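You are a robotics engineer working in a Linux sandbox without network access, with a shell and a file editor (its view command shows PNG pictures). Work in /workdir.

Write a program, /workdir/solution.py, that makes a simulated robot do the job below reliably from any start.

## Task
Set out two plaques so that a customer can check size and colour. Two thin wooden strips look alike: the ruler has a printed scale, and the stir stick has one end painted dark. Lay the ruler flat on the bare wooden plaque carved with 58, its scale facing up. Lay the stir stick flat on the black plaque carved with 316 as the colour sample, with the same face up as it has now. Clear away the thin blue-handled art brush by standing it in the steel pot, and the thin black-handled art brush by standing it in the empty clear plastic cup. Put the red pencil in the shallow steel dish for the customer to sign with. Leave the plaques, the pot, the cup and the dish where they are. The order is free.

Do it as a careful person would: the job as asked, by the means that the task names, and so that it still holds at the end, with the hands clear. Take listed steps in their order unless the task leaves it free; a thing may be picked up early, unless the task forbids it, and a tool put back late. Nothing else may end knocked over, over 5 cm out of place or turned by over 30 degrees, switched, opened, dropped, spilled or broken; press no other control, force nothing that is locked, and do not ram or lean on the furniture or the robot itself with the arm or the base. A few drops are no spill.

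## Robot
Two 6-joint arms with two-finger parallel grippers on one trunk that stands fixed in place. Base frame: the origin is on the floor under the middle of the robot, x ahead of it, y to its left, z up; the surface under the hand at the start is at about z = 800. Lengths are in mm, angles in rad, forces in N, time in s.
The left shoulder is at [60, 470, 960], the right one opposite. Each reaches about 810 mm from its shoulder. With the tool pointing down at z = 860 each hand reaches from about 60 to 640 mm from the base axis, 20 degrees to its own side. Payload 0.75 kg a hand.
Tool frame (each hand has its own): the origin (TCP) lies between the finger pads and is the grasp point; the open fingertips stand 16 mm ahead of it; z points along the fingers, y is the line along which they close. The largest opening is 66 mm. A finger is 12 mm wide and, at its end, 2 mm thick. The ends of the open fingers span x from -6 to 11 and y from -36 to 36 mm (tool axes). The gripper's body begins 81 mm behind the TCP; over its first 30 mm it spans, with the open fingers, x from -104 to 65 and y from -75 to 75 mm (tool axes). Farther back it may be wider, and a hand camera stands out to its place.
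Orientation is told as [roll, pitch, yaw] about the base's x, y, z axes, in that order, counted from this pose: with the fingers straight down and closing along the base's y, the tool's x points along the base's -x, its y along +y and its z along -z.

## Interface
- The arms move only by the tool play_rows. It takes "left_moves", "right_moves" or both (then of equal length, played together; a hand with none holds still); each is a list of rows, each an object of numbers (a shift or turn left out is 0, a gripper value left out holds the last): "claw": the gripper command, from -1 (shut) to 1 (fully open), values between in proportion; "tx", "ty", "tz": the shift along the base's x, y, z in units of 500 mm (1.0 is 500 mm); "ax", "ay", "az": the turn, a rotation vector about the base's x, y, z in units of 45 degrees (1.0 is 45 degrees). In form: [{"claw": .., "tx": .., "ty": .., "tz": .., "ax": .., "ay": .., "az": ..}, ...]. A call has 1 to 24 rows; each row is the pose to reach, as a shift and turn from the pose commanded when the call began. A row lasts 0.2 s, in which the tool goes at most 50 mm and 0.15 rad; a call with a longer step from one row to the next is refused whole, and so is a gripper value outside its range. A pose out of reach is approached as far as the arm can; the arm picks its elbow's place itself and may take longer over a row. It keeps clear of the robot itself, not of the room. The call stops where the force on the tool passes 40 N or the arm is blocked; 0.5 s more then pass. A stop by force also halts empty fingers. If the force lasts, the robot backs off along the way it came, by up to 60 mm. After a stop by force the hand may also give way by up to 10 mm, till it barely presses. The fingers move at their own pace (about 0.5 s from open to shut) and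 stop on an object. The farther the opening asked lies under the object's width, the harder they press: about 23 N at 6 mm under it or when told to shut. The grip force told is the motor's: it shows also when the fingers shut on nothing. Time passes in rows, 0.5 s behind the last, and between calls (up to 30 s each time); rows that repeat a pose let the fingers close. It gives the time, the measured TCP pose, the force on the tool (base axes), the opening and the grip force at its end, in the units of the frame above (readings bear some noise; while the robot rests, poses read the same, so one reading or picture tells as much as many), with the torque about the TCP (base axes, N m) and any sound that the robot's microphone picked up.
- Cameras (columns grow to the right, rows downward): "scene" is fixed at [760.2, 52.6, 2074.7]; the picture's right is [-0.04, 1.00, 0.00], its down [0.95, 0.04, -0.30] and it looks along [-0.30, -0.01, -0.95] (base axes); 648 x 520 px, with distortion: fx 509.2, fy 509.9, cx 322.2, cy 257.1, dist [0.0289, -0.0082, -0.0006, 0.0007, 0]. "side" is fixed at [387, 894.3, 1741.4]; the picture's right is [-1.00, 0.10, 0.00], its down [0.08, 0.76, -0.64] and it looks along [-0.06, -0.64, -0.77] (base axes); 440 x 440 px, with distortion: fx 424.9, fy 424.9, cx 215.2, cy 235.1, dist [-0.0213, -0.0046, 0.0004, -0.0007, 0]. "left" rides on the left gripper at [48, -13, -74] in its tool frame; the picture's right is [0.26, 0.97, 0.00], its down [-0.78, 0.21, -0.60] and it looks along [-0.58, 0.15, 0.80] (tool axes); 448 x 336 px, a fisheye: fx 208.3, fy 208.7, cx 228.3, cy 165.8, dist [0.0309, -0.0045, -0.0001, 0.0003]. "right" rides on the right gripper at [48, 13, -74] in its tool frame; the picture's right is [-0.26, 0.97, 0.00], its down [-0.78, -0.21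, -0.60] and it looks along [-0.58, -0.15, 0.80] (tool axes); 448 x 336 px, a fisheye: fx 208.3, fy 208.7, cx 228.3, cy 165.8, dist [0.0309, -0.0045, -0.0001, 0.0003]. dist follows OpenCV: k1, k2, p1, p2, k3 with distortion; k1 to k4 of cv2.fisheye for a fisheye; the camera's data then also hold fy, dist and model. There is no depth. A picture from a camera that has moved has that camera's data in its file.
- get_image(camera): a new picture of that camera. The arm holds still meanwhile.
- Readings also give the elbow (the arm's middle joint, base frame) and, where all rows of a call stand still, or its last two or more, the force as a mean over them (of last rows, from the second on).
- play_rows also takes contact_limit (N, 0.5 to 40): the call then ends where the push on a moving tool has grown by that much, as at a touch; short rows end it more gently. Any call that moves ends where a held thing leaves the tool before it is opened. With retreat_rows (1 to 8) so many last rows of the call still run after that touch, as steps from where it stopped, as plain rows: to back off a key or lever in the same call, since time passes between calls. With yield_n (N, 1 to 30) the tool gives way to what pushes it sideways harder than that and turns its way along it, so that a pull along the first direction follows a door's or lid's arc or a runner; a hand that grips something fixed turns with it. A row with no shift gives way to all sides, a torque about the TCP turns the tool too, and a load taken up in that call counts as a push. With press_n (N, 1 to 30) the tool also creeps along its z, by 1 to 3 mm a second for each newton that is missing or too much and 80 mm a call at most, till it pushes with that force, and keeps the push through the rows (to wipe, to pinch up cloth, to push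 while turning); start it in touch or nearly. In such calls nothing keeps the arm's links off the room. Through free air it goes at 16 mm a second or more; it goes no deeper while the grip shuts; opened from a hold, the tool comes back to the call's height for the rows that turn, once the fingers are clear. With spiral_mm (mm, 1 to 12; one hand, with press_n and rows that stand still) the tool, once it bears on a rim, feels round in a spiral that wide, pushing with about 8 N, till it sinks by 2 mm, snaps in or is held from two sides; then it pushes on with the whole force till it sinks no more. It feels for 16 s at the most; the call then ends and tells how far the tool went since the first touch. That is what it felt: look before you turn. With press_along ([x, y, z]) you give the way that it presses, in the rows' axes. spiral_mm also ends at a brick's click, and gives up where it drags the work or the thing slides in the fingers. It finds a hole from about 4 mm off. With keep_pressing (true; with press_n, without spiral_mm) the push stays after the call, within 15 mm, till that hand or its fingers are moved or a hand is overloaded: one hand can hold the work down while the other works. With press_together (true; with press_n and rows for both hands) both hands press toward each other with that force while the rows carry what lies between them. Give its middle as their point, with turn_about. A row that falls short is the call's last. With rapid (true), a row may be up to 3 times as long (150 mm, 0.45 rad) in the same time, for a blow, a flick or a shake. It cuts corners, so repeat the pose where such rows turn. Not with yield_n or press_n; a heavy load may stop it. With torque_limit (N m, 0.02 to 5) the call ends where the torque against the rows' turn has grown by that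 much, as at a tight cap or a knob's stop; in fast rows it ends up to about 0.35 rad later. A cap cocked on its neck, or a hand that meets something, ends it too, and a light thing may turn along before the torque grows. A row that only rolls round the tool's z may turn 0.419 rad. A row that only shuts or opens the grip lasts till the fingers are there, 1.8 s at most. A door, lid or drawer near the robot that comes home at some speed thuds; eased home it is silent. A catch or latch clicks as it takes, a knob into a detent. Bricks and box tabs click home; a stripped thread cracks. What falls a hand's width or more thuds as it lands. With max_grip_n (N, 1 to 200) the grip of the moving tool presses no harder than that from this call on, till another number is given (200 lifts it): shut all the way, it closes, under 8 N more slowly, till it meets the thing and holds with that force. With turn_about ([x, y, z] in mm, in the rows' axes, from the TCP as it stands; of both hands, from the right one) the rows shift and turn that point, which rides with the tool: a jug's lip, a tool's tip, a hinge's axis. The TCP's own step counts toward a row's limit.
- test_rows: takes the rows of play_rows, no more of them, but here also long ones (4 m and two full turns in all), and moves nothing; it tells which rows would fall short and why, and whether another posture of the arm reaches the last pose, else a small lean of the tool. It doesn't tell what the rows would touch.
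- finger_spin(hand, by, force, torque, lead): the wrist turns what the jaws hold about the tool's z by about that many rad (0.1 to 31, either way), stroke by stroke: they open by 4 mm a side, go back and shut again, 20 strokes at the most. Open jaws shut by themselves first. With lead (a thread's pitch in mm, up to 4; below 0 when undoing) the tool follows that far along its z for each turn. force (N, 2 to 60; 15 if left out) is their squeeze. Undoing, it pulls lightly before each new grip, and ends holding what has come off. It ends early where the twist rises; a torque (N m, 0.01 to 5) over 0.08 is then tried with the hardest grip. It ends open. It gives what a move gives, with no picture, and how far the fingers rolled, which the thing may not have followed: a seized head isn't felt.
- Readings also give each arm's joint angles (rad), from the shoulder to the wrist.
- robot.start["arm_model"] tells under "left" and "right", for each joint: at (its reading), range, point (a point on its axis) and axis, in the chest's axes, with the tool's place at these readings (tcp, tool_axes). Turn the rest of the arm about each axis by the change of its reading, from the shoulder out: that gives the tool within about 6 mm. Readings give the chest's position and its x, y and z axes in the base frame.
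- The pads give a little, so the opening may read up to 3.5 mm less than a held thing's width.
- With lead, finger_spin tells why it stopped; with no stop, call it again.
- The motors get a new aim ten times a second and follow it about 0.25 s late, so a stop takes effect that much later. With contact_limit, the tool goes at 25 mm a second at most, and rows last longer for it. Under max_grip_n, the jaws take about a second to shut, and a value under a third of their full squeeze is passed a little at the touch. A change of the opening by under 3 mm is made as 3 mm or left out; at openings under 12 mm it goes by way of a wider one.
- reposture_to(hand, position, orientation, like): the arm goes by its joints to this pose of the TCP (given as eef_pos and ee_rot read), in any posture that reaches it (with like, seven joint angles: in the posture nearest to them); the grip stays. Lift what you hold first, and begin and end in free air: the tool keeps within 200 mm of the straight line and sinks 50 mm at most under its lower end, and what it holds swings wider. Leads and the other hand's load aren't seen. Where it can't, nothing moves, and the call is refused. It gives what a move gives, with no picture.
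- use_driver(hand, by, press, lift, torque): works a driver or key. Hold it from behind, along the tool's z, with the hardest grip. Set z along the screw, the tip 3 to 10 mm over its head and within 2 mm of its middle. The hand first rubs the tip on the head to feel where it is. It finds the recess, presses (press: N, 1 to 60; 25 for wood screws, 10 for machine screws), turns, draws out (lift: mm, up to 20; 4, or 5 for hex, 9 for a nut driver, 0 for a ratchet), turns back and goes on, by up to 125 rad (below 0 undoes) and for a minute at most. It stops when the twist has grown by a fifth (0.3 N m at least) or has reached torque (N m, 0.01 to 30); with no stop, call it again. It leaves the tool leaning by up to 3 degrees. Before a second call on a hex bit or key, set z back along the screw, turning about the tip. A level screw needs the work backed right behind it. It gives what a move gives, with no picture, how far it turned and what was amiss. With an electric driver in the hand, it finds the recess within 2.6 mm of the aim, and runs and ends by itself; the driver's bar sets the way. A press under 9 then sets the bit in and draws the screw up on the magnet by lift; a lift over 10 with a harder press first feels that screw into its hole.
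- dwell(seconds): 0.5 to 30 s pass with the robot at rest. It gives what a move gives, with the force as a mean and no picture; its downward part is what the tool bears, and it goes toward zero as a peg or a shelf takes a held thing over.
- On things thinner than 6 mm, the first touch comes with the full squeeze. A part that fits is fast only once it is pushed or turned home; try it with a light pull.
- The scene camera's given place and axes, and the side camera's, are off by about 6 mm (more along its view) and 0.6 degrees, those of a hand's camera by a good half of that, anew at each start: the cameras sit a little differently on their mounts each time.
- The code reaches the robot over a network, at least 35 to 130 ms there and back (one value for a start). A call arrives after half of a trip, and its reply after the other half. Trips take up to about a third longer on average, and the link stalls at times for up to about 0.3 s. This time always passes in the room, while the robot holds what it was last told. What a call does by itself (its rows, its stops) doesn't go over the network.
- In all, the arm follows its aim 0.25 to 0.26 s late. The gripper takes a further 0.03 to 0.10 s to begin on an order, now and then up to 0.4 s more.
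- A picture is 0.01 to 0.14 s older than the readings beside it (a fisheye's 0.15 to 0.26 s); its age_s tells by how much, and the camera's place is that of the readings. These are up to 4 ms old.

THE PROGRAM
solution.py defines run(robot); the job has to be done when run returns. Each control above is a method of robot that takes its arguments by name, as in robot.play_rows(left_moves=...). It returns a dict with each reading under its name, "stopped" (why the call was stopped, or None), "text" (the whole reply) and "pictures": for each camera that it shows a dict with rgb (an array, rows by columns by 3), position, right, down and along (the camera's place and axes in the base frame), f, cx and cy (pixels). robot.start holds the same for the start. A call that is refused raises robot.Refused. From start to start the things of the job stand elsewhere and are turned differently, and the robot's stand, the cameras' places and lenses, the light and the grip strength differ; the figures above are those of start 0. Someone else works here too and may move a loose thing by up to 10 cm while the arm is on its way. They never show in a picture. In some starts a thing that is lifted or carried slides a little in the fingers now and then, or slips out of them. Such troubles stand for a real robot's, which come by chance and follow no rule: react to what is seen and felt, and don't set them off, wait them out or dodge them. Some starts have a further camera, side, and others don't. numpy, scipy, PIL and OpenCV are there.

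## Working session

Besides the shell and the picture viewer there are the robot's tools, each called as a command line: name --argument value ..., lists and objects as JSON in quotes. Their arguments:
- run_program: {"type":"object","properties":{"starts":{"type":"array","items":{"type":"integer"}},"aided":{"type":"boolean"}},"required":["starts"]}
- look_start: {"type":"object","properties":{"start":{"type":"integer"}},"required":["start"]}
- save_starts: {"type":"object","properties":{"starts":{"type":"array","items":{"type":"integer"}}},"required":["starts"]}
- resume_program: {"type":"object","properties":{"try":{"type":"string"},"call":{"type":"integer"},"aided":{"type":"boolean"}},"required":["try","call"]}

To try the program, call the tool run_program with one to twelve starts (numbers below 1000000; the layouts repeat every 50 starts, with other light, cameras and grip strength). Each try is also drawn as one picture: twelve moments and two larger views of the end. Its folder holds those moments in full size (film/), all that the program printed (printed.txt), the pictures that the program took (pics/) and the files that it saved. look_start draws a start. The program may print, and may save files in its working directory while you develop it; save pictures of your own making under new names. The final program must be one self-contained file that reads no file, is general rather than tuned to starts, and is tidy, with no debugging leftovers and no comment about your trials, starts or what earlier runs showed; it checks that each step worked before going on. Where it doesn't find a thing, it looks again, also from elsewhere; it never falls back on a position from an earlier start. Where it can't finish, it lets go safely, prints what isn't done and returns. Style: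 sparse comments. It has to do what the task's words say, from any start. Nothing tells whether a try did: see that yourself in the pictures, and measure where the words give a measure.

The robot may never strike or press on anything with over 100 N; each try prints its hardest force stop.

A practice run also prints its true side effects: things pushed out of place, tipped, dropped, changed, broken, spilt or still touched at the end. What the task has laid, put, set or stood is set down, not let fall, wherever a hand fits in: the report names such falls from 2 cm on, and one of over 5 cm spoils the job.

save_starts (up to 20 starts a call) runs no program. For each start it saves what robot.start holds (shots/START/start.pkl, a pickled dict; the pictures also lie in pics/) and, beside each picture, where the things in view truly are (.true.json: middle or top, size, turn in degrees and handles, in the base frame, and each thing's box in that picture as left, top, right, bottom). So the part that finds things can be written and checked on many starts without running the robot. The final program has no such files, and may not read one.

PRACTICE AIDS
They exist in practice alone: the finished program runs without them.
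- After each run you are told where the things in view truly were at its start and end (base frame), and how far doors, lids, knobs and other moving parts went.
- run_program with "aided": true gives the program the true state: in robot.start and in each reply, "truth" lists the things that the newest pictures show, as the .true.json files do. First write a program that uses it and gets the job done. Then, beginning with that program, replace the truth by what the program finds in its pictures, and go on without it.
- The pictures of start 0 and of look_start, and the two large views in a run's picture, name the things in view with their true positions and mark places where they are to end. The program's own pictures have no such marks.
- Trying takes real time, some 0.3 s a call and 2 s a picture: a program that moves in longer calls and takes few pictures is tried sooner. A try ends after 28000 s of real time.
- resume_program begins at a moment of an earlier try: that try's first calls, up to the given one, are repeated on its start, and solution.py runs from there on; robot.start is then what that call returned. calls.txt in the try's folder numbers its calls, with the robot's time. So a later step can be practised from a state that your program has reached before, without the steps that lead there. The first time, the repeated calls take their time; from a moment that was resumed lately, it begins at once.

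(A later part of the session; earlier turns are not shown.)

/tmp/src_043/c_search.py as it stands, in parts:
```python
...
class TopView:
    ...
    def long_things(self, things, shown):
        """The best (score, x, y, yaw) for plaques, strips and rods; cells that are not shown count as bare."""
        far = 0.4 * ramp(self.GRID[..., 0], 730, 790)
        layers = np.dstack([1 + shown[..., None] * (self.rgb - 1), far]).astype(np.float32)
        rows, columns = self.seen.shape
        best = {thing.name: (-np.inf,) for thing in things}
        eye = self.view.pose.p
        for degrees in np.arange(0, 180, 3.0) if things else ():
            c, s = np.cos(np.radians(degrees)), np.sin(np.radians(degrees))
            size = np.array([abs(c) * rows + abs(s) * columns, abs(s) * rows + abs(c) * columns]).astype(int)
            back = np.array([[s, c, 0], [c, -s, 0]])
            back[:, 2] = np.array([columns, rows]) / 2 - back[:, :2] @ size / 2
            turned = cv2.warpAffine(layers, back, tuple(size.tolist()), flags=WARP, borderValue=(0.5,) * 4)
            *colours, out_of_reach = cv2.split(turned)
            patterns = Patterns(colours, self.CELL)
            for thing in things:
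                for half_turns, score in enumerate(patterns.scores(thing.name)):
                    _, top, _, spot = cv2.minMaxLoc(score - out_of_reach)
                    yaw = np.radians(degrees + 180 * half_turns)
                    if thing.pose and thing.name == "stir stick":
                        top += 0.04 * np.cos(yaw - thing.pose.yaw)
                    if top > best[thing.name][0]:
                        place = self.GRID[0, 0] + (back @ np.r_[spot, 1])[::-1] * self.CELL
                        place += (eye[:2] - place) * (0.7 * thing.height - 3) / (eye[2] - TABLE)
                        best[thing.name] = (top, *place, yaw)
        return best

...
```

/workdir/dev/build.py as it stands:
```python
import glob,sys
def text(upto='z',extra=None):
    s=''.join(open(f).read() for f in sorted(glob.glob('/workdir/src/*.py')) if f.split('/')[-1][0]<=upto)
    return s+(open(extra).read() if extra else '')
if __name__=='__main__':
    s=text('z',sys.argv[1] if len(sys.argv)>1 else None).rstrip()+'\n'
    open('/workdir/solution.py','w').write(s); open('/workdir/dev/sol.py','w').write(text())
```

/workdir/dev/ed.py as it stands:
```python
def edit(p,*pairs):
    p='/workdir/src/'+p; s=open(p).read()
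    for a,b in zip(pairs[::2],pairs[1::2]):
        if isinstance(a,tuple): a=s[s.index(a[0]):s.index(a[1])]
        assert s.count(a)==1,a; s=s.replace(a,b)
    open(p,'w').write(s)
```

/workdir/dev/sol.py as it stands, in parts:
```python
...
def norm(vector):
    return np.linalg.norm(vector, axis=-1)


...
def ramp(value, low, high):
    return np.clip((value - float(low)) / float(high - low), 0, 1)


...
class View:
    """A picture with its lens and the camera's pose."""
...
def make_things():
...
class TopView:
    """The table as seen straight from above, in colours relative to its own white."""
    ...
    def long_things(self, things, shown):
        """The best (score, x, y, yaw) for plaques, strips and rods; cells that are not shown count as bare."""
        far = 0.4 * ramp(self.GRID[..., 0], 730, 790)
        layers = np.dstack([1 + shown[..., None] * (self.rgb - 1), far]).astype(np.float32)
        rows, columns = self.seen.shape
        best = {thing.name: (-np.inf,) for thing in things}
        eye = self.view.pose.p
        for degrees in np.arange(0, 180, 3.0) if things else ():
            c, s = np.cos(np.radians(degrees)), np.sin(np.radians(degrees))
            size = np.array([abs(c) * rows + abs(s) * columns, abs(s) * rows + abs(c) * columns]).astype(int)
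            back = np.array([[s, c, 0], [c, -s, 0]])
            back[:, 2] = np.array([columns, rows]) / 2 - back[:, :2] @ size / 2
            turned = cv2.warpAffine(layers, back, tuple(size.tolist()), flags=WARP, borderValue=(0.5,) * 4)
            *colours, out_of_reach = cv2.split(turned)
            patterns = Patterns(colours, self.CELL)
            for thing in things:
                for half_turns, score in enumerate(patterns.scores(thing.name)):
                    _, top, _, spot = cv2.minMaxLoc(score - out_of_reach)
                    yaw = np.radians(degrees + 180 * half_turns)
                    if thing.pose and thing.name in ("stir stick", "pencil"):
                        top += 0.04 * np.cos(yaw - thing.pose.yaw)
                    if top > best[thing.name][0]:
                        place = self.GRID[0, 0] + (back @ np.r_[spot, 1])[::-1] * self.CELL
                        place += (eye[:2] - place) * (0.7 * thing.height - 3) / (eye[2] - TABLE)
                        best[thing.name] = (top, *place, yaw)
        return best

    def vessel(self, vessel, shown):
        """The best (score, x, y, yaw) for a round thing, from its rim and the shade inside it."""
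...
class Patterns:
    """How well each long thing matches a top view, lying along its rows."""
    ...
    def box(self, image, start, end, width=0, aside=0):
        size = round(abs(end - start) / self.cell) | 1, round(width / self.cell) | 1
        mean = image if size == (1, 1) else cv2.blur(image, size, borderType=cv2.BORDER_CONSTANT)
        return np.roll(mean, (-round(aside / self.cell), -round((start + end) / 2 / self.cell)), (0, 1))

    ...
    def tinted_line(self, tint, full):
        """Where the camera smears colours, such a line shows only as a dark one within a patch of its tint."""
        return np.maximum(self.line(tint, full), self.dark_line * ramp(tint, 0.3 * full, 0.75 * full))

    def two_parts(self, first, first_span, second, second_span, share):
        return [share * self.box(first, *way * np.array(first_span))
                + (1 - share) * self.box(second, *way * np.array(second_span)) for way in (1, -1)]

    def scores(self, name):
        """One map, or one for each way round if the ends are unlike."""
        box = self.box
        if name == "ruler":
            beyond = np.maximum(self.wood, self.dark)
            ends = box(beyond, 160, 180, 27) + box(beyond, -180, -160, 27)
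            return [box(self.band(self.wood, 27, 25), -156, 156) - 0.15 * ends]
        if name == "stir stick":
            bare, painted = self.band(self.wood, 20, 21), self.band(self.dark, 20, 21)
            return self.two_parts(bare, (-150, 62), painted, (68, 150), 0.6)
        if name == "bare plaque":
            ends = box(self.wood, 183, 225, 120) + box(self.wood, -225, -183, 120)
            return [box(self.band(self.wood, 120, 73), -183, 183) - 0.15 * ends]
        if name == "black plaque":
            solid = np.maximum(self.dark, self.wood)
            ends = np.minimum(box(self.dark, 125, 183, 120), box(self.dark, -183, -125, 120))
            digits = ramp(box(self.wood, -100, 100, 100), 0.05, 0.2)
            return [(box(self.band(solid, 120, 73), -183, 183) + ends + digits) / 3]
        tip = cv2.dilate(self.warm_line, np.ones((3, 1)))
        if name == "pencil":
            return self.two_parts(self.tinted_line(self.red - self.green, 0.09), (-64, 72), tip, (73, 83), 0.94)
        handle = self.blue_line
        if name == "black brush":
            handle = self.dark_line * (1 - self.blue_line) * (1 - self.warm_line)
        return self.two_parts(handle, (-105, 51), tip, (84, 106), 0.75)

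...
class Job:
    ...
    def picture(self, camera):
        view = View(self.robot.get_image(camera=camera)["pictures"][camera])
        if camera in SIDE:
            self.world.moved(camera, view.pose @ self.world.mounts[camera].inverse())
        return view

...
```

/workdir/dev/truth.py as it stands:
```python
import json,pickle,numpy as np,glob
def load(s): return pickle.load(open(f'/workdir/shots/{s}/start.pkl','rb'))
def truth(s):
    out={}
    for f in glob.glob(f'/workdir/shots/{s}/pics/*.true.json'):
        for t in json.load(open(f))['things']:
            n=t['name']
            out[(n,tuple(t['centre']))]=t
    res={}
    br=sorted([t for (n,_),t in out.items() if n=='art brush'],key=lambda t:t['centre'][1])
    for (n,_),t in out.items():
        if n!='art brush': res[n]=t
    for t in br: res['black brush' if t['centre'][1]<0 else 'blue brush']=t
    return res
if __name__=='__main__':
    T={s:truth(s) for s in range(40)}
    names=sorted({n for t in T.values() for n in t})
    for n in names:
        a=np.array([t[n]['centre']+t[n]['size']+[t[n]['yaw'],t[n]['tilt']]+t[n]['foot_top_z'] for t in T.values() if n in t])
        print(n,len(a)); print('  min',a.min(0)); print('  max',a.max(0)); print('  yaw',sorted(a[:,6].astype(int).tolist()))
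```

```bash
cd /workdir/dev; export OMP_NUM_THREADS=1; python build.py; cp sol.py /tmp/sol_mc.py; cat > pcrop.py <<'E'
"""Caches top views of the pencil, turned to its true axis, from every run's first survey picture."""
import sys,glob,json,cv2,pickle,numpy as np,re
from truth import truth
import sol as S
seen={}
for f in sorted(glob.glob('/workdir/runs/0*_start*/pics/004_scene.png')):
    seen[int(re.search(r'start(\d+)',f).group(1))]=f
out=[]; TN={'pot':'brush pot','cup':'mixing cup','dish':'steel parts dish'}
for s,f in list(seen.items())[int(sys.argv[1])::2]:
    c=json.load(open(f[:-4]+'.json')); c['rgb']=cv2.imread(f)[...,::-1]; top=S.TopView(S.View(c)); T=truth(s%50); th=S.make_things()
    a=[top.vessel(th[n],top.seen)[1:3] for n in TN]; b=[T[TN[n]]['centre'][:2] for n in TN]
    d=np.array(a)-b; 
    if np.abs(d-np.median(d,0)).max()>15: continue
    p=np.array(T['pencil']['centre'][:2]); w=1/(np.linalg.norm(b-p,axis=1)+50)**2; p=p+w@d/w.sum()
    y=np.radians(T['pencil']['yaw']); u,v=np.meshgrid(np.arange(-60,61)*2.5,np.arange(-16,17)*2.5)
    P=p+u[...,None]*[np.cos(y),np.sin(y)]+v[...,None]*[-np.sin(y),np.cos(y)]; idx=((P-top.GRID[0,0])/2.5).astype(np.float32)
    out.append((s,cv2.remap(top.rgb,idx[...,1],idx[...,0],cv2.INTER_LINEAR,borderMode=cv2.BORDER_REPLICATE)))
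pickle.dump(out,open(f'/tmp/pcrop{sys.argv[1]}.pkl','wb')); print(len(out))
E
python pcrop.py 0 & python pcrop.py 1; wait; python - <<'E'
import pickle,cv2,numpy as np
C=pickle.load(open('/tmp/pcrop0.pkl','rb'))+pickle.load(open('/tmp/pcrop1.pkl','rb'))
ims=[cv2.resize(np.clip(c[9:24,10:111,::-1]*230,0,255).astype(np.uint8),None,fx=3,fy=3,interpolation=cv2.INTER_CUBIC) for s,c in C[:48]]
cv2.imwrite('/workdir/view/h.png',np.vstack([np.hstack(ims[i:i+4]) for i in range(0,48,4)]))
E
```

```text
127
128
```

View /workdir/view/h.png

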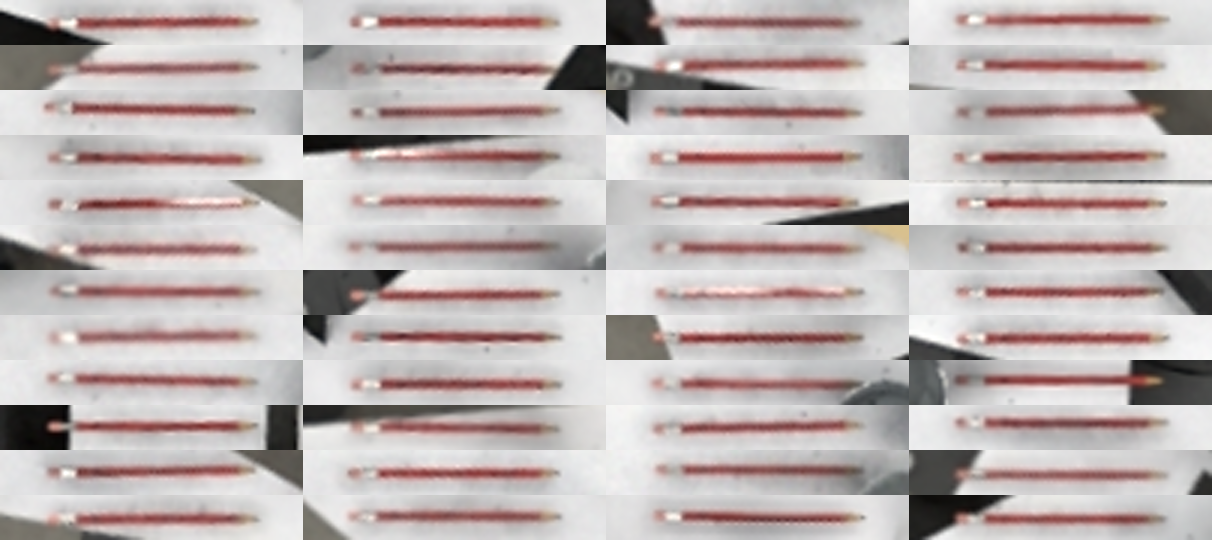

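```bash
cd /workdir/dev; export OMP_NUM_THREADS=1; cat > ppat.py <<'E'
import pickle,cv2,numpy as np,sol as S
C=pickle.load(open('/tmp/pcrop0.pkl','rb'))+pickle.load(open('/tmp/pcrop1.pkl','rb'))
def pats(p):
    red=p.tinted_line(p.red-p.green,.09); tip=cv2.dilate(p.warm_line,np.ones((3,1))); redd=cv2.dilate(red,np.ones((3,1)))
    def parts(*P): return [sum(w*p.box(im,*way*np.array(sp)) for im,sp,w in P) for way in (1,-1)]
    o={'old':p.two_parts(red,(-64,72),tip,(73,83),.94)}
    o['eraser']=parts((red,(-64,72),.88),(tip,(73,83),.06),(redd,(-87,-80),.06))
    o['eraserw']=parts((red,(-64,72),.88),(tip,(73,83),.06),(tip,(-87,-80),.06))
    o['gap']=parts((red,(-64,72),.88),(tip,(73,83),.06),(redd,(-87,-80),.06),(redd,(-75,-68),-.04))
    for full in (.1,.2,.3):
        soft=S.ramp(cv2.dilate(p.red-p.green,np.ones((3,1))),0,full)
        o[f'soft{full}']=parts((red,(-64,72),.88),(tip,(73,83),.06),(soft,(-87,-80),.1),(soft,(-75,-68),-.06))
        yel=S.ramp(cv2.dilate(p.green-p.blue,np.ones((3,1))),0,full/2)
        o[f'yel{full}']=parts((red,(-64,72),.88),(yel,(74,83),.06),(tip,(-87,-80),.06))
        o[f'yelonly{full}']=parts((red,(-64,72),.92),(yel,(74,83),.08))
    o['eraser only']=parts((red,(-64,83),.92),(tip,(-87,-80),.08))
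    o['eraser only r']=parts((red,(-64,83),.92),(redd,(-87,-80),.08))
    o['eraser only r2']=parts((red,(-64,76),.92),(redd,(-87,-80),.08))
    o['eraser only w2']=parts((red,(-64,76),.92),(tip,(-87,-80),.08))
    return o
R={}
for s,c in C:
    c=np.pad(c,((0,0),(20,20),(0,0)),mode='edge')
    for k,sc in pats(S.Patterns(cv2.split(c),2.5)).items():
        m=[x[8:25,60:101] for x in sc]; way=int(m[1].max()>=m[0].max()); i=np.unravel_index(m[way].argmax(),m[way].shape)
        R.setdefault(k,[]).append((s,way,(i[1]-20)*2.5,m[way].max(),m[0].max()-m[1].max()))
for k,r in R.items():
    r=np.array(r); print(f'{k:16} reversed {int(r[:,1].sum()):3}  |along|>10: {(np.abs(r[:,2])>10).sum():3} mean {r[r[:,1]==0,2].mean():.1f} sd {r[r[:,1]==0,2].std():.1f} score p5 {np.percentile(r[:,3],5):.2f} med {np.median(r[:,3]):.2f} margin med {np.median(r[:,4]):.3f}',[(int(a),int(b)) for a,b in r[r[:,1]==1][:7,[0,2]]])
E
python ppat.py
```

```text
old              reversed  22  |along|>10:  22 mean -0.0 sd 1.8 score p5 0.98 med 1.00 margin med 0.005 [(0, 20), (26, 17), (28, 15), (103, 17), (174, 20), (205, 17), (232, 17)]
eraser           reversed   0  |along|>10:   0 mean 0.4 sd 1.7 score p5 0.96 med 0.99 margin med 0.061 []
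eraserw          reversed   0  |along|>10:   0 mean 0.5 sd 1.7 score p5 0.95 med 0.99 margin med 0.059 []
gap              reversed   0  |along|>10:   0 mean 1.2 sd 1.6 score p5 0.95 med 0.99 margin med 0.057 []
soft0.1          reversed   0  |along|>10:   0 mean 1.6 sd 1.5 score p5 0.99 med 1.02 margin med 0.087 []
yel0.1           reversed   0  |along|>10:   0 mean 1.2 sd 1.6 score p5 0.95 med 0.99 margin med 0.078 []
yelonly0.1       reversed   4  |along|>10:   0 mean 1.0 sd 1.7 score p5 0.97 med 1.00 margin med 0.037 [(50, 7), (49, 7), (27, 7), (221, 10)]
soft0.2          reversed   0  |along|>10:   0 mean 1.0 sd 1.6 score p5 0.96 med 1.00 margin med 0.069 []
yel0.2           reversed   0  |along|>10:   0 mean 1.3 sd 1.7 score p5 0.93 med 0.97 margin med 0.075 []
yelonly0.2       reversed   1  |along|>10:   0 mean 1.2 sd 1.7 score p5 0.94 med 0.97 margin med 0.031 [(49, 7)]
soft0.3          reversed   0  |along|>10:   0 mean 0.9 sd 1.7 score p5 0.94 med 0.98 margin med 0.048 []
yel0.3           reversed   0  |along|>10:   0 mean 1.3 sd 1.7 score p5 0.92 med 0.96 margin med 0.067 []
yelonly0.3       reversed   2  |along|>10:   1 mean 1.2 sd 1.8 score p5 0.93 med 0.95 margin med 0.021 [(49, 7), (193, 15)]
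eraser only      reversed   1  |along|>10:   1 mean 0.1 sd 1.7 score p5 0.93 med 0.98 margin med 0.051 [(125, 20)]
eraser only r    reversed   1  |along|>10:   1 mean 0.1 sd 1.7 score p5 0.94 med 0.98 margin med 0.061 [(125, 20)]
eraser only r2   reversed   1  |along|>10:   1 mean 1.9 sd 1.6 score p5 0.95 med 0.99 margin med 0.059 [(125, 12)]
eraser only w2   reversed   1  |along|>10:   0 mean 2.0 sd 1.6 score p5 0.95 med 0.99 margin med 0.056 [(125, 2)]
```

```bash
cd /workdir/dev; export OMP_NUM_THREADS=1; python - <<'E'
from ed import edit
edit('c_search.py',
'''thing.name in ("stir stick", "pencil"):''','''thing.name == "stir stick":''',
'''    def two_parts(self, first, first_span, second, second_span, share):
        return [share * self.box(first, *way * np.array(first_span))
                + (1 - share) * self.box(second, *way * np.array(second_span)) for way in (1, -1)]
''','''    def both_ways(self, *parts):
        return [sum(share * self.box(image, way * start, way * end) for image, start, end, share in parts)
                for way in (1, -1)]
''',
'''self.two_parts(bare, (-150, 62), painted, (68, 150), 0.6)''','''self.both_ways((bare, -150, 62, 0.6), (painted, 68, 150, 0.4))''',
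'''            return self.two_parts(self.tinted_line(self.red - self.green, 0.09), (-64, 72), tip, (73, 83), 0.94)
''','''            body = self.tinted_line(self.red - self.green, 0.09)
            return self.both_ways((tip, -87, -80, 0.06), (body, -64, 72, 0.88), (tip, 73, 83, 0.06))
''',
'''self.two_parts(handle, (-105, 51), tip, (84, 106), 0.75)''','''self.both_ways((handle, -105, 51, 0.75), (tip, 84, 106, 0.25))''')
E
python build.py; cat > pdir2.py <<'E'
import sys,glob,json,cv2,numpy as np,re
from truth import truth
import sol as S
seen={}
for f in sorted(glob.glob('/workdir/runs/0*_start*/pics/004_scene.png')): seen[int(re.search(r'start(\d+)',f).group(1))]=f
n=0; lo={}
for s,f in list(seen.items())[int(sys.argv[1])::2]:
    c=json.load(open(f[:-4]+'.json')); c['rgb']=cv2.imread(f)[...,::-1]; top=S.TopView(S.View(c)); T=truth(s%50); th=S.make_things(); n+=1
    for name,(sc,x,y,yaw) in top.long_things([th[k] for k in ('pencil','blue brush','black brush','stir stick')],top.seen).items():
        if name not in T: continue
        d=(np.degrees(yaw)-T[name]['yaw']+180)%360-180; e=np.array([x,y])-T[name]['centre'][:2]; lo.setdefault(name,[]).append(sc)
        if sc<.7 or abs(d)>10 or np.linalg.norm(e)>45: print(s,name,round(sc,2),round(d),e.round(),flush=True)
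print(n,{k:np.percentile(v,[0,5,50]).round(2).tolist() for k,v in lo.items()})
E
timeout 550 python pdir2.py 0 > /tmp/a.txt & timeout 550 python pdir2.py 1 > /tmp/b.txt; wait; cat /tmp/a.txt /tmp/b.txt | head -40
```

```text
68 black brush 0.61 0 [ -5. -10.]
156 black brush 0.53 0 [  4. -18.]
168 black brush 0.69 0 [-7. -7.]
128 {'pencil': [0.83, 0.94, 0.99], 'blue brush': [0.86, 0.9, 0.99], 'black brush': [0.53, 0.81, 0.97], 'stir stick': [0.92, 0.96, 0.99]}
206 black brush 0.67 -3 [-8.  1.]
127 {'pencil': [0.92, 0.95, 1.0], 'blue brush': [0.78, 0.89, 0.99], 'black brush': [0.67, 0.85, 0.98], 'stir stick': [0.96, 0.98, 0.99]}
```

```bash
cd /workdir/dev; python build.py; cp ../solution.py /tmp/solution_047.py; cp -r ../src /tmp/src_047; python build.py trace.py; awk 'length>120' ../src/*.py
```

```text
(no output)
```

run_program --starts '[2003,2005,2006,2011,2014,2021,2023,2026,2027,2028,2029,2030]'

```text
start 2003: the program ran to its end; ended at 202 s after 132 calls; force stops 0; side effects: none; picture: runs/047_start2003/film.png
truly, at the start (base frame, mm): ruler middle [420.0, -320.0, 801.0], turned -90.0 degrees; bare plaque middle [523.0, -400.0, 809.0], turned -89.0 degrees; stir stick middle [420.0, 190.0, 802.0], turned -90.0 degrees; black plaque middle [560.0, 161.0, 809.0], turned -90.0 degrees; art brush middle [298.0, 327.0, 805.0], turned -50.0 degrees; brush pot middle [450.0, -60.0, 852.0], turned -90.0 degrees; art brush middle [271.0, -353.0, 805.0], turned -72.0 degrees; mixing cup middle [333.0, -169.0, 843.0], turned 104.0 degrees; pencil middle [315.0, -16.0, 804.0], turned 20.0 degrees; steel parts dish middle [355.0, 544.0, 820.0], turned 76.0 degrees
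truly, at the end (base frame, mm): ruler middle [524.0, -403.0, 821.0], turned -89.0 degrees; bare plaque middle [523.0, -400.0, 809.0], turned -89.0 degrees; stir stick middle [551.0, 164.0, 821.0], turned -90.0 degrees; black plaque middle [560.0, 161.0, 809.0], turned -90.0 degrees; art brush middle [470.0, -77.0, 899.0], turned -35.0 degrees; brush pot middle [450.0, -60.0, 852.0], turned -90.0 degrees; art brush middle [343.0, -209.0, 890.0], turned -75.0 degrees; mixing cup middle [333.0, -169.0, 843.0], turned 104.0 degrees; pencil middle [324.0, 512.0, 835.0], turned 45.0 degrees; steel parts dish middle [355.0, 544.0, 820.0], turned 76.0 degrees

start 2005: the program ran to its end; ended at 263 s after 170 calls; force stops 1, the hardest at 40 N; side effects: none; picture: runs/047_start2005/film.png
truly, at the start (base frame, mm): ruler middle [420.0, -420.0, 801.0], turned -90.0 degrees; bare plaque middle [616.0, -455.0, 809.0], turned 83.0 degrees; stir stick middle [420.0, 90.0, 802.0], turned -90.0 degrees; black plaque middle [565.0, 38.0, 809.0], turned -86.0 degrees; art brush middle [287.0, 184.0, 805.0], turned -61.0 degrees; brush pot middle [421.0, -122.0, 852.0], turned -62.0 degrees; art brush middle [312.0, -415.0, 805.0], turned 106.0 degrees; mixing cup middle [290.0, -194.0, 843.0], turned 124.0 degrees; pencil middle [309.0, 6.0, 804.0], turned -32.0 degrees; steel parts dish middle [413.0, 456.0, 820.0], turned -53.0 degrees
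truly, at the end (base frame, mm): ruler middle [616.0, -457.0, 821.0], turned -97.0 degrees; bare plaque middle [616.0, -455.0, 809.0], turned 83.0 degrees; stir stick middle [556.0, 66.0, 821.0], turned -86.0 degrees; black plaque middle [565.0, 38.0, 809.0], turned -86.0 degrees; art brush middle [442.0, -138.0, 899.0], turned -35.0 degrees; brush pot middle [421.0, -122.0, 852.0], turned -62.0 degrees; art brush middle [250.0, -184.0, 891.0], turned 164.0 degrees; mixing cup middle [290.0, -194.0, 843.0], turned 125.0 degrees; pencil middle [382.0, 442.0, 832.0], turned 28.0 degrees; steel parts dish middle [413.0, 456.0, 820.0], turned -53.0 degrees
Trying again: the pencil is not where it was.

start 2006: the program ran to its end; ended at 220 s after 136 calls; force stops 0; side effects: none; picture: runs/047_start2006/film.png
truly, at the start (base frame, mm): ruler middle [471.0, -521.0, 801.0], turned -98.0 degrees; bare plaque middle [622.0, -430.0, 809.0], turned 85.0 degrees; stir stick middle [470.0, 90.0, 802.0], turned -90.0 degrees; black plaque middle [610.0, 60.0, 809.0], turned -90.0 degrees; art brush middle [436.0, 83.0, 805.0], turned -87.0 degrees; brush pot middle [500.0, -160.0, 852.0], turned -90.0 degrees; art brush middle [335.0, -545.0, 805.0], turned -60.0 degrees; mixing cup middle [386.0, -258.0, 843.0], turned 64.0 degrees; pencil middle [361.0, -105.0, 804.0], turned 144.0 degrees; steel parts dish middle [525.0, 375.0, 820.0], turned 97.0 degrees
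truly, at the end (base frame, mm): ruler middle [625.0, -433.0, 821.0], turned -95.0 degrees; bare plaque middle [622.0, -430.0, 809.0], turned 85.0 degrees; stir stick middle [601.0, 80.0, 821.0], turned -90.0 degrees; black plaque middle [610.0, 60.0, 809.0], turned -90.0 degrees; art brush middle [526.0, -159.0, 899.0], turned 1.0 degrees; brush pot middle [500.0, -160.0, 852.0], turned -90.0 degrees; art brush middle [386.0, -299.0, 890.0], turned -90.0 degrees; mixing cup middle [386.0, -257.0, 843.0], turned 64.0 degrees; pencil middle [486.0, 362.0, 835.0], turned -165.0 degrees; steel parts dish middle [525.0, 375.0, 820.0], turned 97.0 degrees
truly, parts that move: right table drawer slides from 0 (shut) to 320 (open) mm: 0 at the start, 0 to 0 on the way, 0 at the end

start 2011: the program ran to its end; ended at 215 s after 134 calls; force stops 0; side effects: none; picture: runs/047_start2011/film.png
truly, at the start (base frame, mm): ruler middle [470.0, -370.0, 801.0], turned -90.0 degrees; bare plaque middle [660.0, -429.0, 809.0], turned -98.0 degrees; stir stick middle [470.0, 140.0, 802.0], turned -90.0 degrees; black plaque middle [606.0, 69.0, 809.0], turned -91.0 degrees; art brush middle [375.0, 283.0, 805.0], turned -97.0 degrees; brush pot middle [463.0, -75.0, 852.0], turned -21.0 degrees; art brush middle [345.0, -440.0, 805.0], turned -52.0 degrees; mixing cup middle [364.0, -232.0, 843.0], turned 97.0 degrees; pencil middle [393.0, 68.0, 804.0], turned 89.0 degrees; steel parts dish middle [408.0, 506.0, 820.0], turned -102.0 degrees
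truly, at the end (base frame, mm): ruler middle [650.0, -428.0, 822.0], turned -97.0 degrees; bare plaque middle [660.0, -429.0, 809.0], turned -98.0 degrees; stir stick middle [597.0, 85.0, 821.0], turned -91.0 degrees; black plaque middle [606.0, 70.0, 809.0], turned -90.0 degrees; art brush middle [485.0, -89.0, 899.0], turned -28.0 degrees; brush pot middle [463.0, -75.0, 852.0], turned -21.0 degrees; art brush middle [368.0, -273.0, 890.0], turned -88.0 degrees; mixing cup middle [364.0, -231.0, 843.0], turned 97.0 degrees; pencil middle [374.0, 522.0, 834.0], turned 150.0 degrees; steel parts dish middle [408.0, 506.0, 820.0], turned -102.0 degrees
truly, parts that move: right table drawer slides from 0 (shut) to 320 (open) mm: 0 at the start, 0 to 0 on the way, 0 at the end; middle table drawer slides from 0 (shut) to 320 (open) mm: 0 at the start, 0 to 0 on the way, 0 at the end

start 2014: the program ran to its end; ended at 235 s after 151 calls; force stops 0; side effects: none; picture: runs/047_start2014/film.png
truly, at the start (base frame, mm): ruler middle [420.0, -320.0, 801.0], turned -90.0 degrees; bare plaque middle [554.0, -323.0, 809.0], turned 100.0 degrees; stir stick middle [379.0, 218.0, 802.0], turned 93.0 degrees; black plaque middle [554.0, 132.0, 809.0], turned -91.0 degrees; art brush middle [340.0, 280.0, 805.0], turned -90.0 degrees; brush pot middle [378.0, -18.0, 852.0], turned 176.0 degrees; art brush middle [339.0, -382.0, 805.0], turned 112.0 degrees; mixing cup middle [307.0, -158.0, 843.0], turned -59.0 degrees; pencil middle [302.0, 170.0, 804.0], turned -78.0 degrees; steel parts dish middle [468.0, 468.0, 820.0], turned 172.0 degrees
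truly, at the end (base frame, mm): ruler middle [553.0, -318.0, 821.0], turned -80.0 degrees; bare plaque middle [554.0, -323.0, 809.0], turned 100.0 degrees; stir stick middle [555.0, 137.0, 821.0], turned -92.0 degrees; black plaque middle [554.0, 132.0, 809.0], turned -91.0 degrees; art brush middle [371.0, -43.0, 899.0], turned -106.0 degrees; brush pot middle [378.0, -18.0, 852.0], turned 176.0 degrees; art brush middle [299.0, -117.0, 890.0], turned 103.0 degrees; mixing cup middle [307.0, -158.0, 843.0], turned -59.0 degrees; pencil middle [438.0, 488.0, 833.0], turned -31.0 degrees; steel parts dish middle [468.0, 468.0, 820.0], turned 172.0 degrees
Trying again: the black brush is not where it was.
Trying again: the black brush is not where it was.

start 2021: the program ran to its end; ended at 216 s after 143 calls; force stops 0; side effects: none; picture: runs/047_start2021/film.png
truly, at the start (base frame, mm): ruler middle [411.0, -338.0, 801.0], turned -82.0 degrees; bare plaque middle [610.0, -460.0, 809.0], turned 88.0 degrees; stir stick middle [446.0, 112.0, 802.0], turned 90.0 degrees; black plaque middle [560.0, 111.0, 809.0], turned -90.0 degrees; art brush middle [306.0, 273.0, 805.0], turned 136.0 degrees; brush pot middle [403.0, -96.0, 852.0], turned 90.0 degrees; art brush middle [298.0, -519.0, 805.0], turned 118.0 degrees; mixing cup middle [294.0, -216.0, 843.0], turned 66.0 degrees; pencil middle [301.0, -17.0, 804.0], turned 76.0 degrees; steel parts dish middle [353.0, 476.0, 820.0], turned 86.0 degrees
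truly, at the end (base frame, mm): ruler middle [609.0, -451.0, 821.0], turned -92.0 degrees; bare plaque middle [610.0, -460.0, 809.0], turned 88.0 degrees; stir stick middle [551.0, 129.0, 821.0], turned 90.0 degrees; black plaque middle [560.0, 111.0, 809.0], turned -90.0 degrees; art brush middle [425.0, -111.0, 899.0], turned -31.0 degrees; brush pot middle [403.0, -96.0, 852.0], turned 90.0 degrees; art brush middle [254.0, -215.0, 891.0], turned 179.0 degrees; mixing cup middle [295.0, -216.0, 843.0], turned 66.0 degrees; pencil middle [323.0, 493.0, 833.0], turned 150.0 degrees; steel parts dish middle [353.0, 476.0, 820.0], turned 87.0 degrees
Trying again: the blue brush is not where it was.

start 2023: the program ran to its end; ended at 219 s after 140 calls; force stops 1, the hardest at 40 N; side effects: none; picture: runs/047_start2023/film.png
truly, at the start (base frame, mm): ruler middle [420.0, -370.0, 801.0], turned -90.0 degrees; bare plaque middle [590.0, -377.0, 809.0], turned 93.0 degrees; stir stick middle [420.0, 140.0, 802.0], turned -90.0 degrees; black plaque middle [560.0, 111.0, 809.0], turned -90.0 degrees; art brush middle [273.0, 265.0, 805.0], turned -71.0 degrees; brush pot middle [410.0, -112.0, 852.0], turned 117.0 degrees; art brush middle [317.0, -422.0, 805.0], turned -52.0 degrees; mixing cup middle [275.0, -147.0, 843.0], turned 178.0 degrees; pencil middle [311.0, 19.0, 804.0], turned -1.0 degrees; steel parts dish middle [459.0, 461.0, 820.0], turned 1.0 degrees
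truly, at the end (base frame, mm): ruler middle [589.0, -381.0, 821.0], turned -87.0 degrees; bare plaque middle [590.0, -377.0, 809.0], turned 93.0 degrees; stir stick middle [553.0, 128.0, 821.0], turned -90.0 degrees; black plaque middle [560.0, 111.0, 809.0], turned -90.0 degrees; art brush middle [410.0, -138.0, 899.0], turned -88.0 degrees; brush pot middle [410.0, -112.0, 852.0], turned 117.0 degrees; art brush middle [283.0, -187.0, 890.0], turned -76.0 degrees; mixing cup middle [275.0, -146.0, 843.0], turned 178.0 degrees; pencil middle [437.0, 426.0, 834.0], turned 60.0 degrees; steel parts dish middle [459.0, 461.0, 820.0], turned 1.0 degrees

start 2026: the program ran to its end; ended at 266 s after 170 calls; force stops 0; side effects: none; picture: runs/047_start2026/film.png
truly, at the start (base frame, mm): ruler middle [500.0, -371.0, 801.0], turned -91.0 degrees; bare plaque middle [675.0, -394.0, 809.0], turned 100.0 degrees; stir stick middle [485.0, 129.0, 802.0], turned -103.0 degrees; black plaque middle [610.0, 110.0, 809.0], turned -90.0 degrees; art brush middle [363.0, 228.0, 805.0], turned 67.0 degrees; brush pot middle [483.0, -101.0, 852.0], turned -7.0 degrees; art brush middle [327.0, -409.0, 805.0], turned 109.0 degrees; mixing cup middle [387.0, -212.0, 843.0], turned 8.0 degrees; pencil middle [303.0, -133.0, 804.0], turned -85.0 degrees; steel parts dish middle [527.0, 445.0, 820.0], turned -33.0 degrees; right table drawer middle [510.0, -255.0, 701.0], slid to 0.0 (shut 0.0, open 320.0)
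truly, at the end (base frame, mm): ruler middle [665.0, -393.0, 821.0], turned -80.0 degrees; bare plaque middle [675.0, -394.0, 809.0], turned 100.0 degrees; stir stick middle [602.0, 136.0, 821.0], turned -90.0 degrees; black plaque middle [610.0, 110.0, 809.0], turned -90.0 degrees; art brush middle [509.0, -106.0, 899.0], turned -11.0 degrees; brush pot middle [483.0, -101.0, 852.0], turned -7.0 degrees; art brush middle [348.0, -199.0, 890.0], turned 163.0 degrees; mixing cup middle [387.0, -212.0, 843.0], turned 8.0 degrees; pencil middle [498.0, 465.0, 832.0], turned -32.0 degrees; steel parts dish middle [527.0, 445.0, 820.0], turned -33.0 degrees
truly, parts that move: right table drawer slides from 0 (shut) to 320 (open) mm: 0 at the start, 0 to 0 on the way, 0 at the end; middle table drawer slides from 0 (shut) to 320 (open) mm: 0 at the start, 0 to 0 on the way, 0 at the end
Trying again: the pencil is not where it was.

start 2027: the program ran to its end; ended at 201 s after 136 calls; force stops 0; side effects: none; picture: runs/047_start2027/film.png
truly, at the start (base frame, mm): ruler middle [420.0, -320.0, 801.0], turned -90.0 degrees; bare plaque middle [560.0, -300.0, 809.0], turned -90.0 degrees; stir stick middle [420.0, 190.0, 802.0], turned -90.0 degrees; black plaque middle [560.0, 160.0, 809.0], turned -90.0 degrees; art brush middle [308.0, 299.0, 805.0], turned 63.0 degrees; brush pot middle [433.0, -34.0, 852.0], turned 0.0 degrees; art brush middle [380.0, -430.0, 805.0], turned -96.0 degrees; mixing cup middle [302.0, -114.0, 843.0], turned -46.0 degrees; pencil middle [365.0, 79.0, 804.0], turned -87.0 degrees; steel parts dish middle [422.0, 554.0, 820.0], turned -147.0 degrees
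truly, at the end (base frame, mm): ruler middle [560.0, -299.0, 821.0], turned -90.0 degrees; bare plaque middle [560.0, -300.0, 809.0], turned -90.0 degrees; stir stick middle [550.0, 162.0, 821.0], turned -90.0 degrees; black plaque middle [560.0, 160.0, 809.0], turned -90.0 degrees; art brush middle [458.0, -42.0, 899.0], turned -14.0 degrees; brush pot middle [433.0, -34.0, 852.0], turned 0.0 degrees; art brush middle [323.0, -148.0, 891.0], turned -61.0 degrees; mixing cup middle [301.0, -113.0, 843.0], turned -46.0 degrees; pencil middle [390.0, 573.0, 833.0], turned -30.0 degrees; steel parts dish middle [422.0, 554.0, 820.0], turned -147.0 degrees

start 2028: the program ran to its end; ended at 210 s after 135 calls; force stops 0; side effects: none; picture: runs/047_start2028/film.png
truly, at the start (base frame, mm): ruler middle [484.0, -335.0, 801.0], turned -101.0 degrees; bare plaque middle [714.0, -341.0, 809.0], turned -87.0 degrees; stir stick middle [476.0, 201.0, 802.0], turned -92.0 degrees; black plaque middle [610.0, 160.0, 809.0], turned -90.0 degrees; art brush middle [351.0, 264.0, 805.0], turned 127.0 degrees; brush pot middle [455.0, -64.0, 852.0], turned -91.0 degrees; art brush middle [320.0, -421.0, 805.0], turned 88.0 degrees; mixing cup middle [381.0, -171.0, 843.0], turned 176.0 degrees; pencil middle [382.0, 79.0, 804.0], turned -64.0 degrees; steel parts dish middle [520.0, 559.0, 820.0], turned 49.0 degrees
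truly, at the end (base frame, mm): ruler middle [695.0, -363.0, 821.0], turned -88.0 degrees; bare plaque middle [714.0, -341.0, 809.0], turned -87.0 degrees; stir stick middle [601.0, 179.0, 821.0], turned -90.0 degrees; black plaque middle [610.0, 160.0, 809.0], turned -90.0 degrees; art brush middle [477.0, -78.0, 899.0], turned -31.0 degrees; brush pot middle [455.0, -64.0, 852.0], turned -91.0 degrees; art brush middle [341.0, -162.0, 891.0], turned 166.0 degrees; mixing cup middle [381.0, -171.0, 843.0], turned 176.0 degrees; pencil middle [481.0, 561.0, 833.0], turned 0.0 degrees; steel parts dish middle [520.0, 559.0, 820.0], turned 49.0 degrees
truly, parts that move: right table drawer slides from 0 (shut) to 320 (open) mm: 0 at the start, 0 to 0 on the way, 0 at the end; middle table drawer slides from 0 (shut) to 320 (open) mm: 0 at the start, 0 to 0 on the way, 0 at the end

start 2029: the program ran to its end; ended at 202 s after 139 calls; force stops 0; side effects: none; picture: runs/047_start2029/film.png
truly, at the start (base frame, mm): ruler middle [470.0, -320.0, 801.0], turned -90.0 degrees; bare plaque middle [614.0, -354.0, 809.0], turned 78.0 degrees; stir stick middle [470.0, 190.0, 802.0], turned -90.0 degrees; black plaque middle [596.0, 134.0, 809.0], turned 86.0 degrees; art brush middle [375.0, 351.0, 805.0], turned 76.0 degrees; brush pot middle [422.0, -24.0, 852.0], turned -166.0 degrees; art brush middle [389.0, -324.0, 805.0], turned -119.0 degrees; mixing cup middle [349.0, -146.0, 843.0], turned 175.0 degrees; pencil middle [360.0, 94.0, 804.0], turned -163.0 degrees; steel parts dish middle [524.0, 437.0, 820.0], turned 96.0 degrees
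truly, at the end (base frame, mm): ruler middle [615.0, -356.0, 821.0], turned -102.0 degrees; bare plaque middle [614.0, -354.0, 809.0], turned 78.0 degrees; stir stick middle [589.0, 155.0, 821.0], turned -94.0 degrees; black plaque middle [596.0, 134.0, 809.0], turned 86.0 degrees; art brush middle [448.0, -29.0, 899.0], turned -12.0 degrees; brush pot middle [422.0, -24.0, 852.0], turned -166.0 degrees; art brush middle [358.0, -186.0, 890.0], turned -77.0 degrees; mixing cup middle [349.0, -146.0, 843.0], turned 176.0 degrees; pencil middle [513.0, 396.0, 834.0], turned -105.0 degrees; steel parts dish middle [524.0, 437.0, 820.0], turned 96.0 degrees
truly, parts that move: right table drawer slides from 0 (shut) to 320 (open) mm: 0 at the start, 0 to 0 on the way, 0 at the end; middle table drawer slides from 0 (shut) to 320 (open) mm: 0 at the start, 0 to 0 on the way, 0 at the end

start 2030: the program ran to its end; ended at 241 s after 157 calls; force stops 0; side effects: none; picture: runs/047_start2030/film.png
truly, at the start (base frame, mm): ruler middle [453.0, -545.0, 801.0], turned -95.0 degrees; bare plaque middle [625.0, -389.0, 809.0], turned 88.0 degrees; stir stick middle [470.0, 90.0, 802.0], turned -90.0 degrees; black plaque middle [610.0, 60.0, 809.0], turned -90.0 degrees; art brush middle [363.0, 175.0, 805.0], turned 82.0 degrees; brush pot middle [461.0, -121.0, 852.0], turned -100.0 degrees; art brush middle [331.0, -525.0, 805.0], turned 105.0 degrees; mixing cup middle [340.0, -263.0, 843.0], turned 128.0 degrees; pencil middle [357.0, -82.0, 804.0], turned -88.0 degrees; steel parts dish middle [379.0, 408.0, 820.0], turned -162.0 degrees
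truly, at the end (base frame, mm): ruler middle [626.0, -390.0, 821.0], turned -92.0 degrees; bare plaque middle [625.0, -389.0, 809.0], turned 88.0 degrees; stir stick middle [604.0, 80.0, 821.0], turned -90.0 degrees; black plaque middle [610.0, 60.0, 809.0], turned -90.0 degrees; art brush middle [484.0, -134.0, 899.0], turned -30.0 degrees; brush pot middle [461.0, -121.0, 852.0], turned -100.0 degrees; art brush middle [300.0, -253.0, 891.0], turned 164.0 degrees; mixing cup middle [340.0, -263.0, 843.0], turned 128.0 degrees; pencil middle [354.0, 435.0, 833.0], turned -45.0 degrees; steel parts dish middle [379.0, 408.0, 820.0], turned -162.0 degrees
truly, parts that move: right table drawer slides from 0 (shut) to 320 (open) mm: 0 at the start, 0 to 0 on the way, 0 at the end; middle table drawer slides from 0 (shut) to 320 (open) mm: 0 at the start, 0 to 0 on the way, 0 at the end
```

```bash
cd /workdir; ls; ls runs | tail -20; cat runs/047_start2014/printed.txt
```

```text
dev
pics
runs
shots
solution.py
src
start0
view
046_start2013
046_start2015
046_start2017
046_start2018
046_start2019
046_start2043
046_start2093
047_start2003
047_start2005
047_start2006
047_start2011
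047_start2014
047_start2021
047_start2023
047_start2026
047_start2027
047_start2028
047_start2029
047_start2030
replay
Trying again: the black brush is not where it was.
Trying again: the black brush is not where it was.
```

```bash
cd /workdir/dev && export OMP_NUM_THREADS=1 && python build.py && wc ../solution.py && awk 'length>120' ../solution.py | head; diff ../solution.py /tmp/solution_047.py && echo same; grep -n "open(\|pickle\|truth\|trace" ../solution.py
```

```text
 1851 10229 89263 ../solution.py
same
1567:    def trace(self, thing, view):
1612:                self.trace(thing, view)
```

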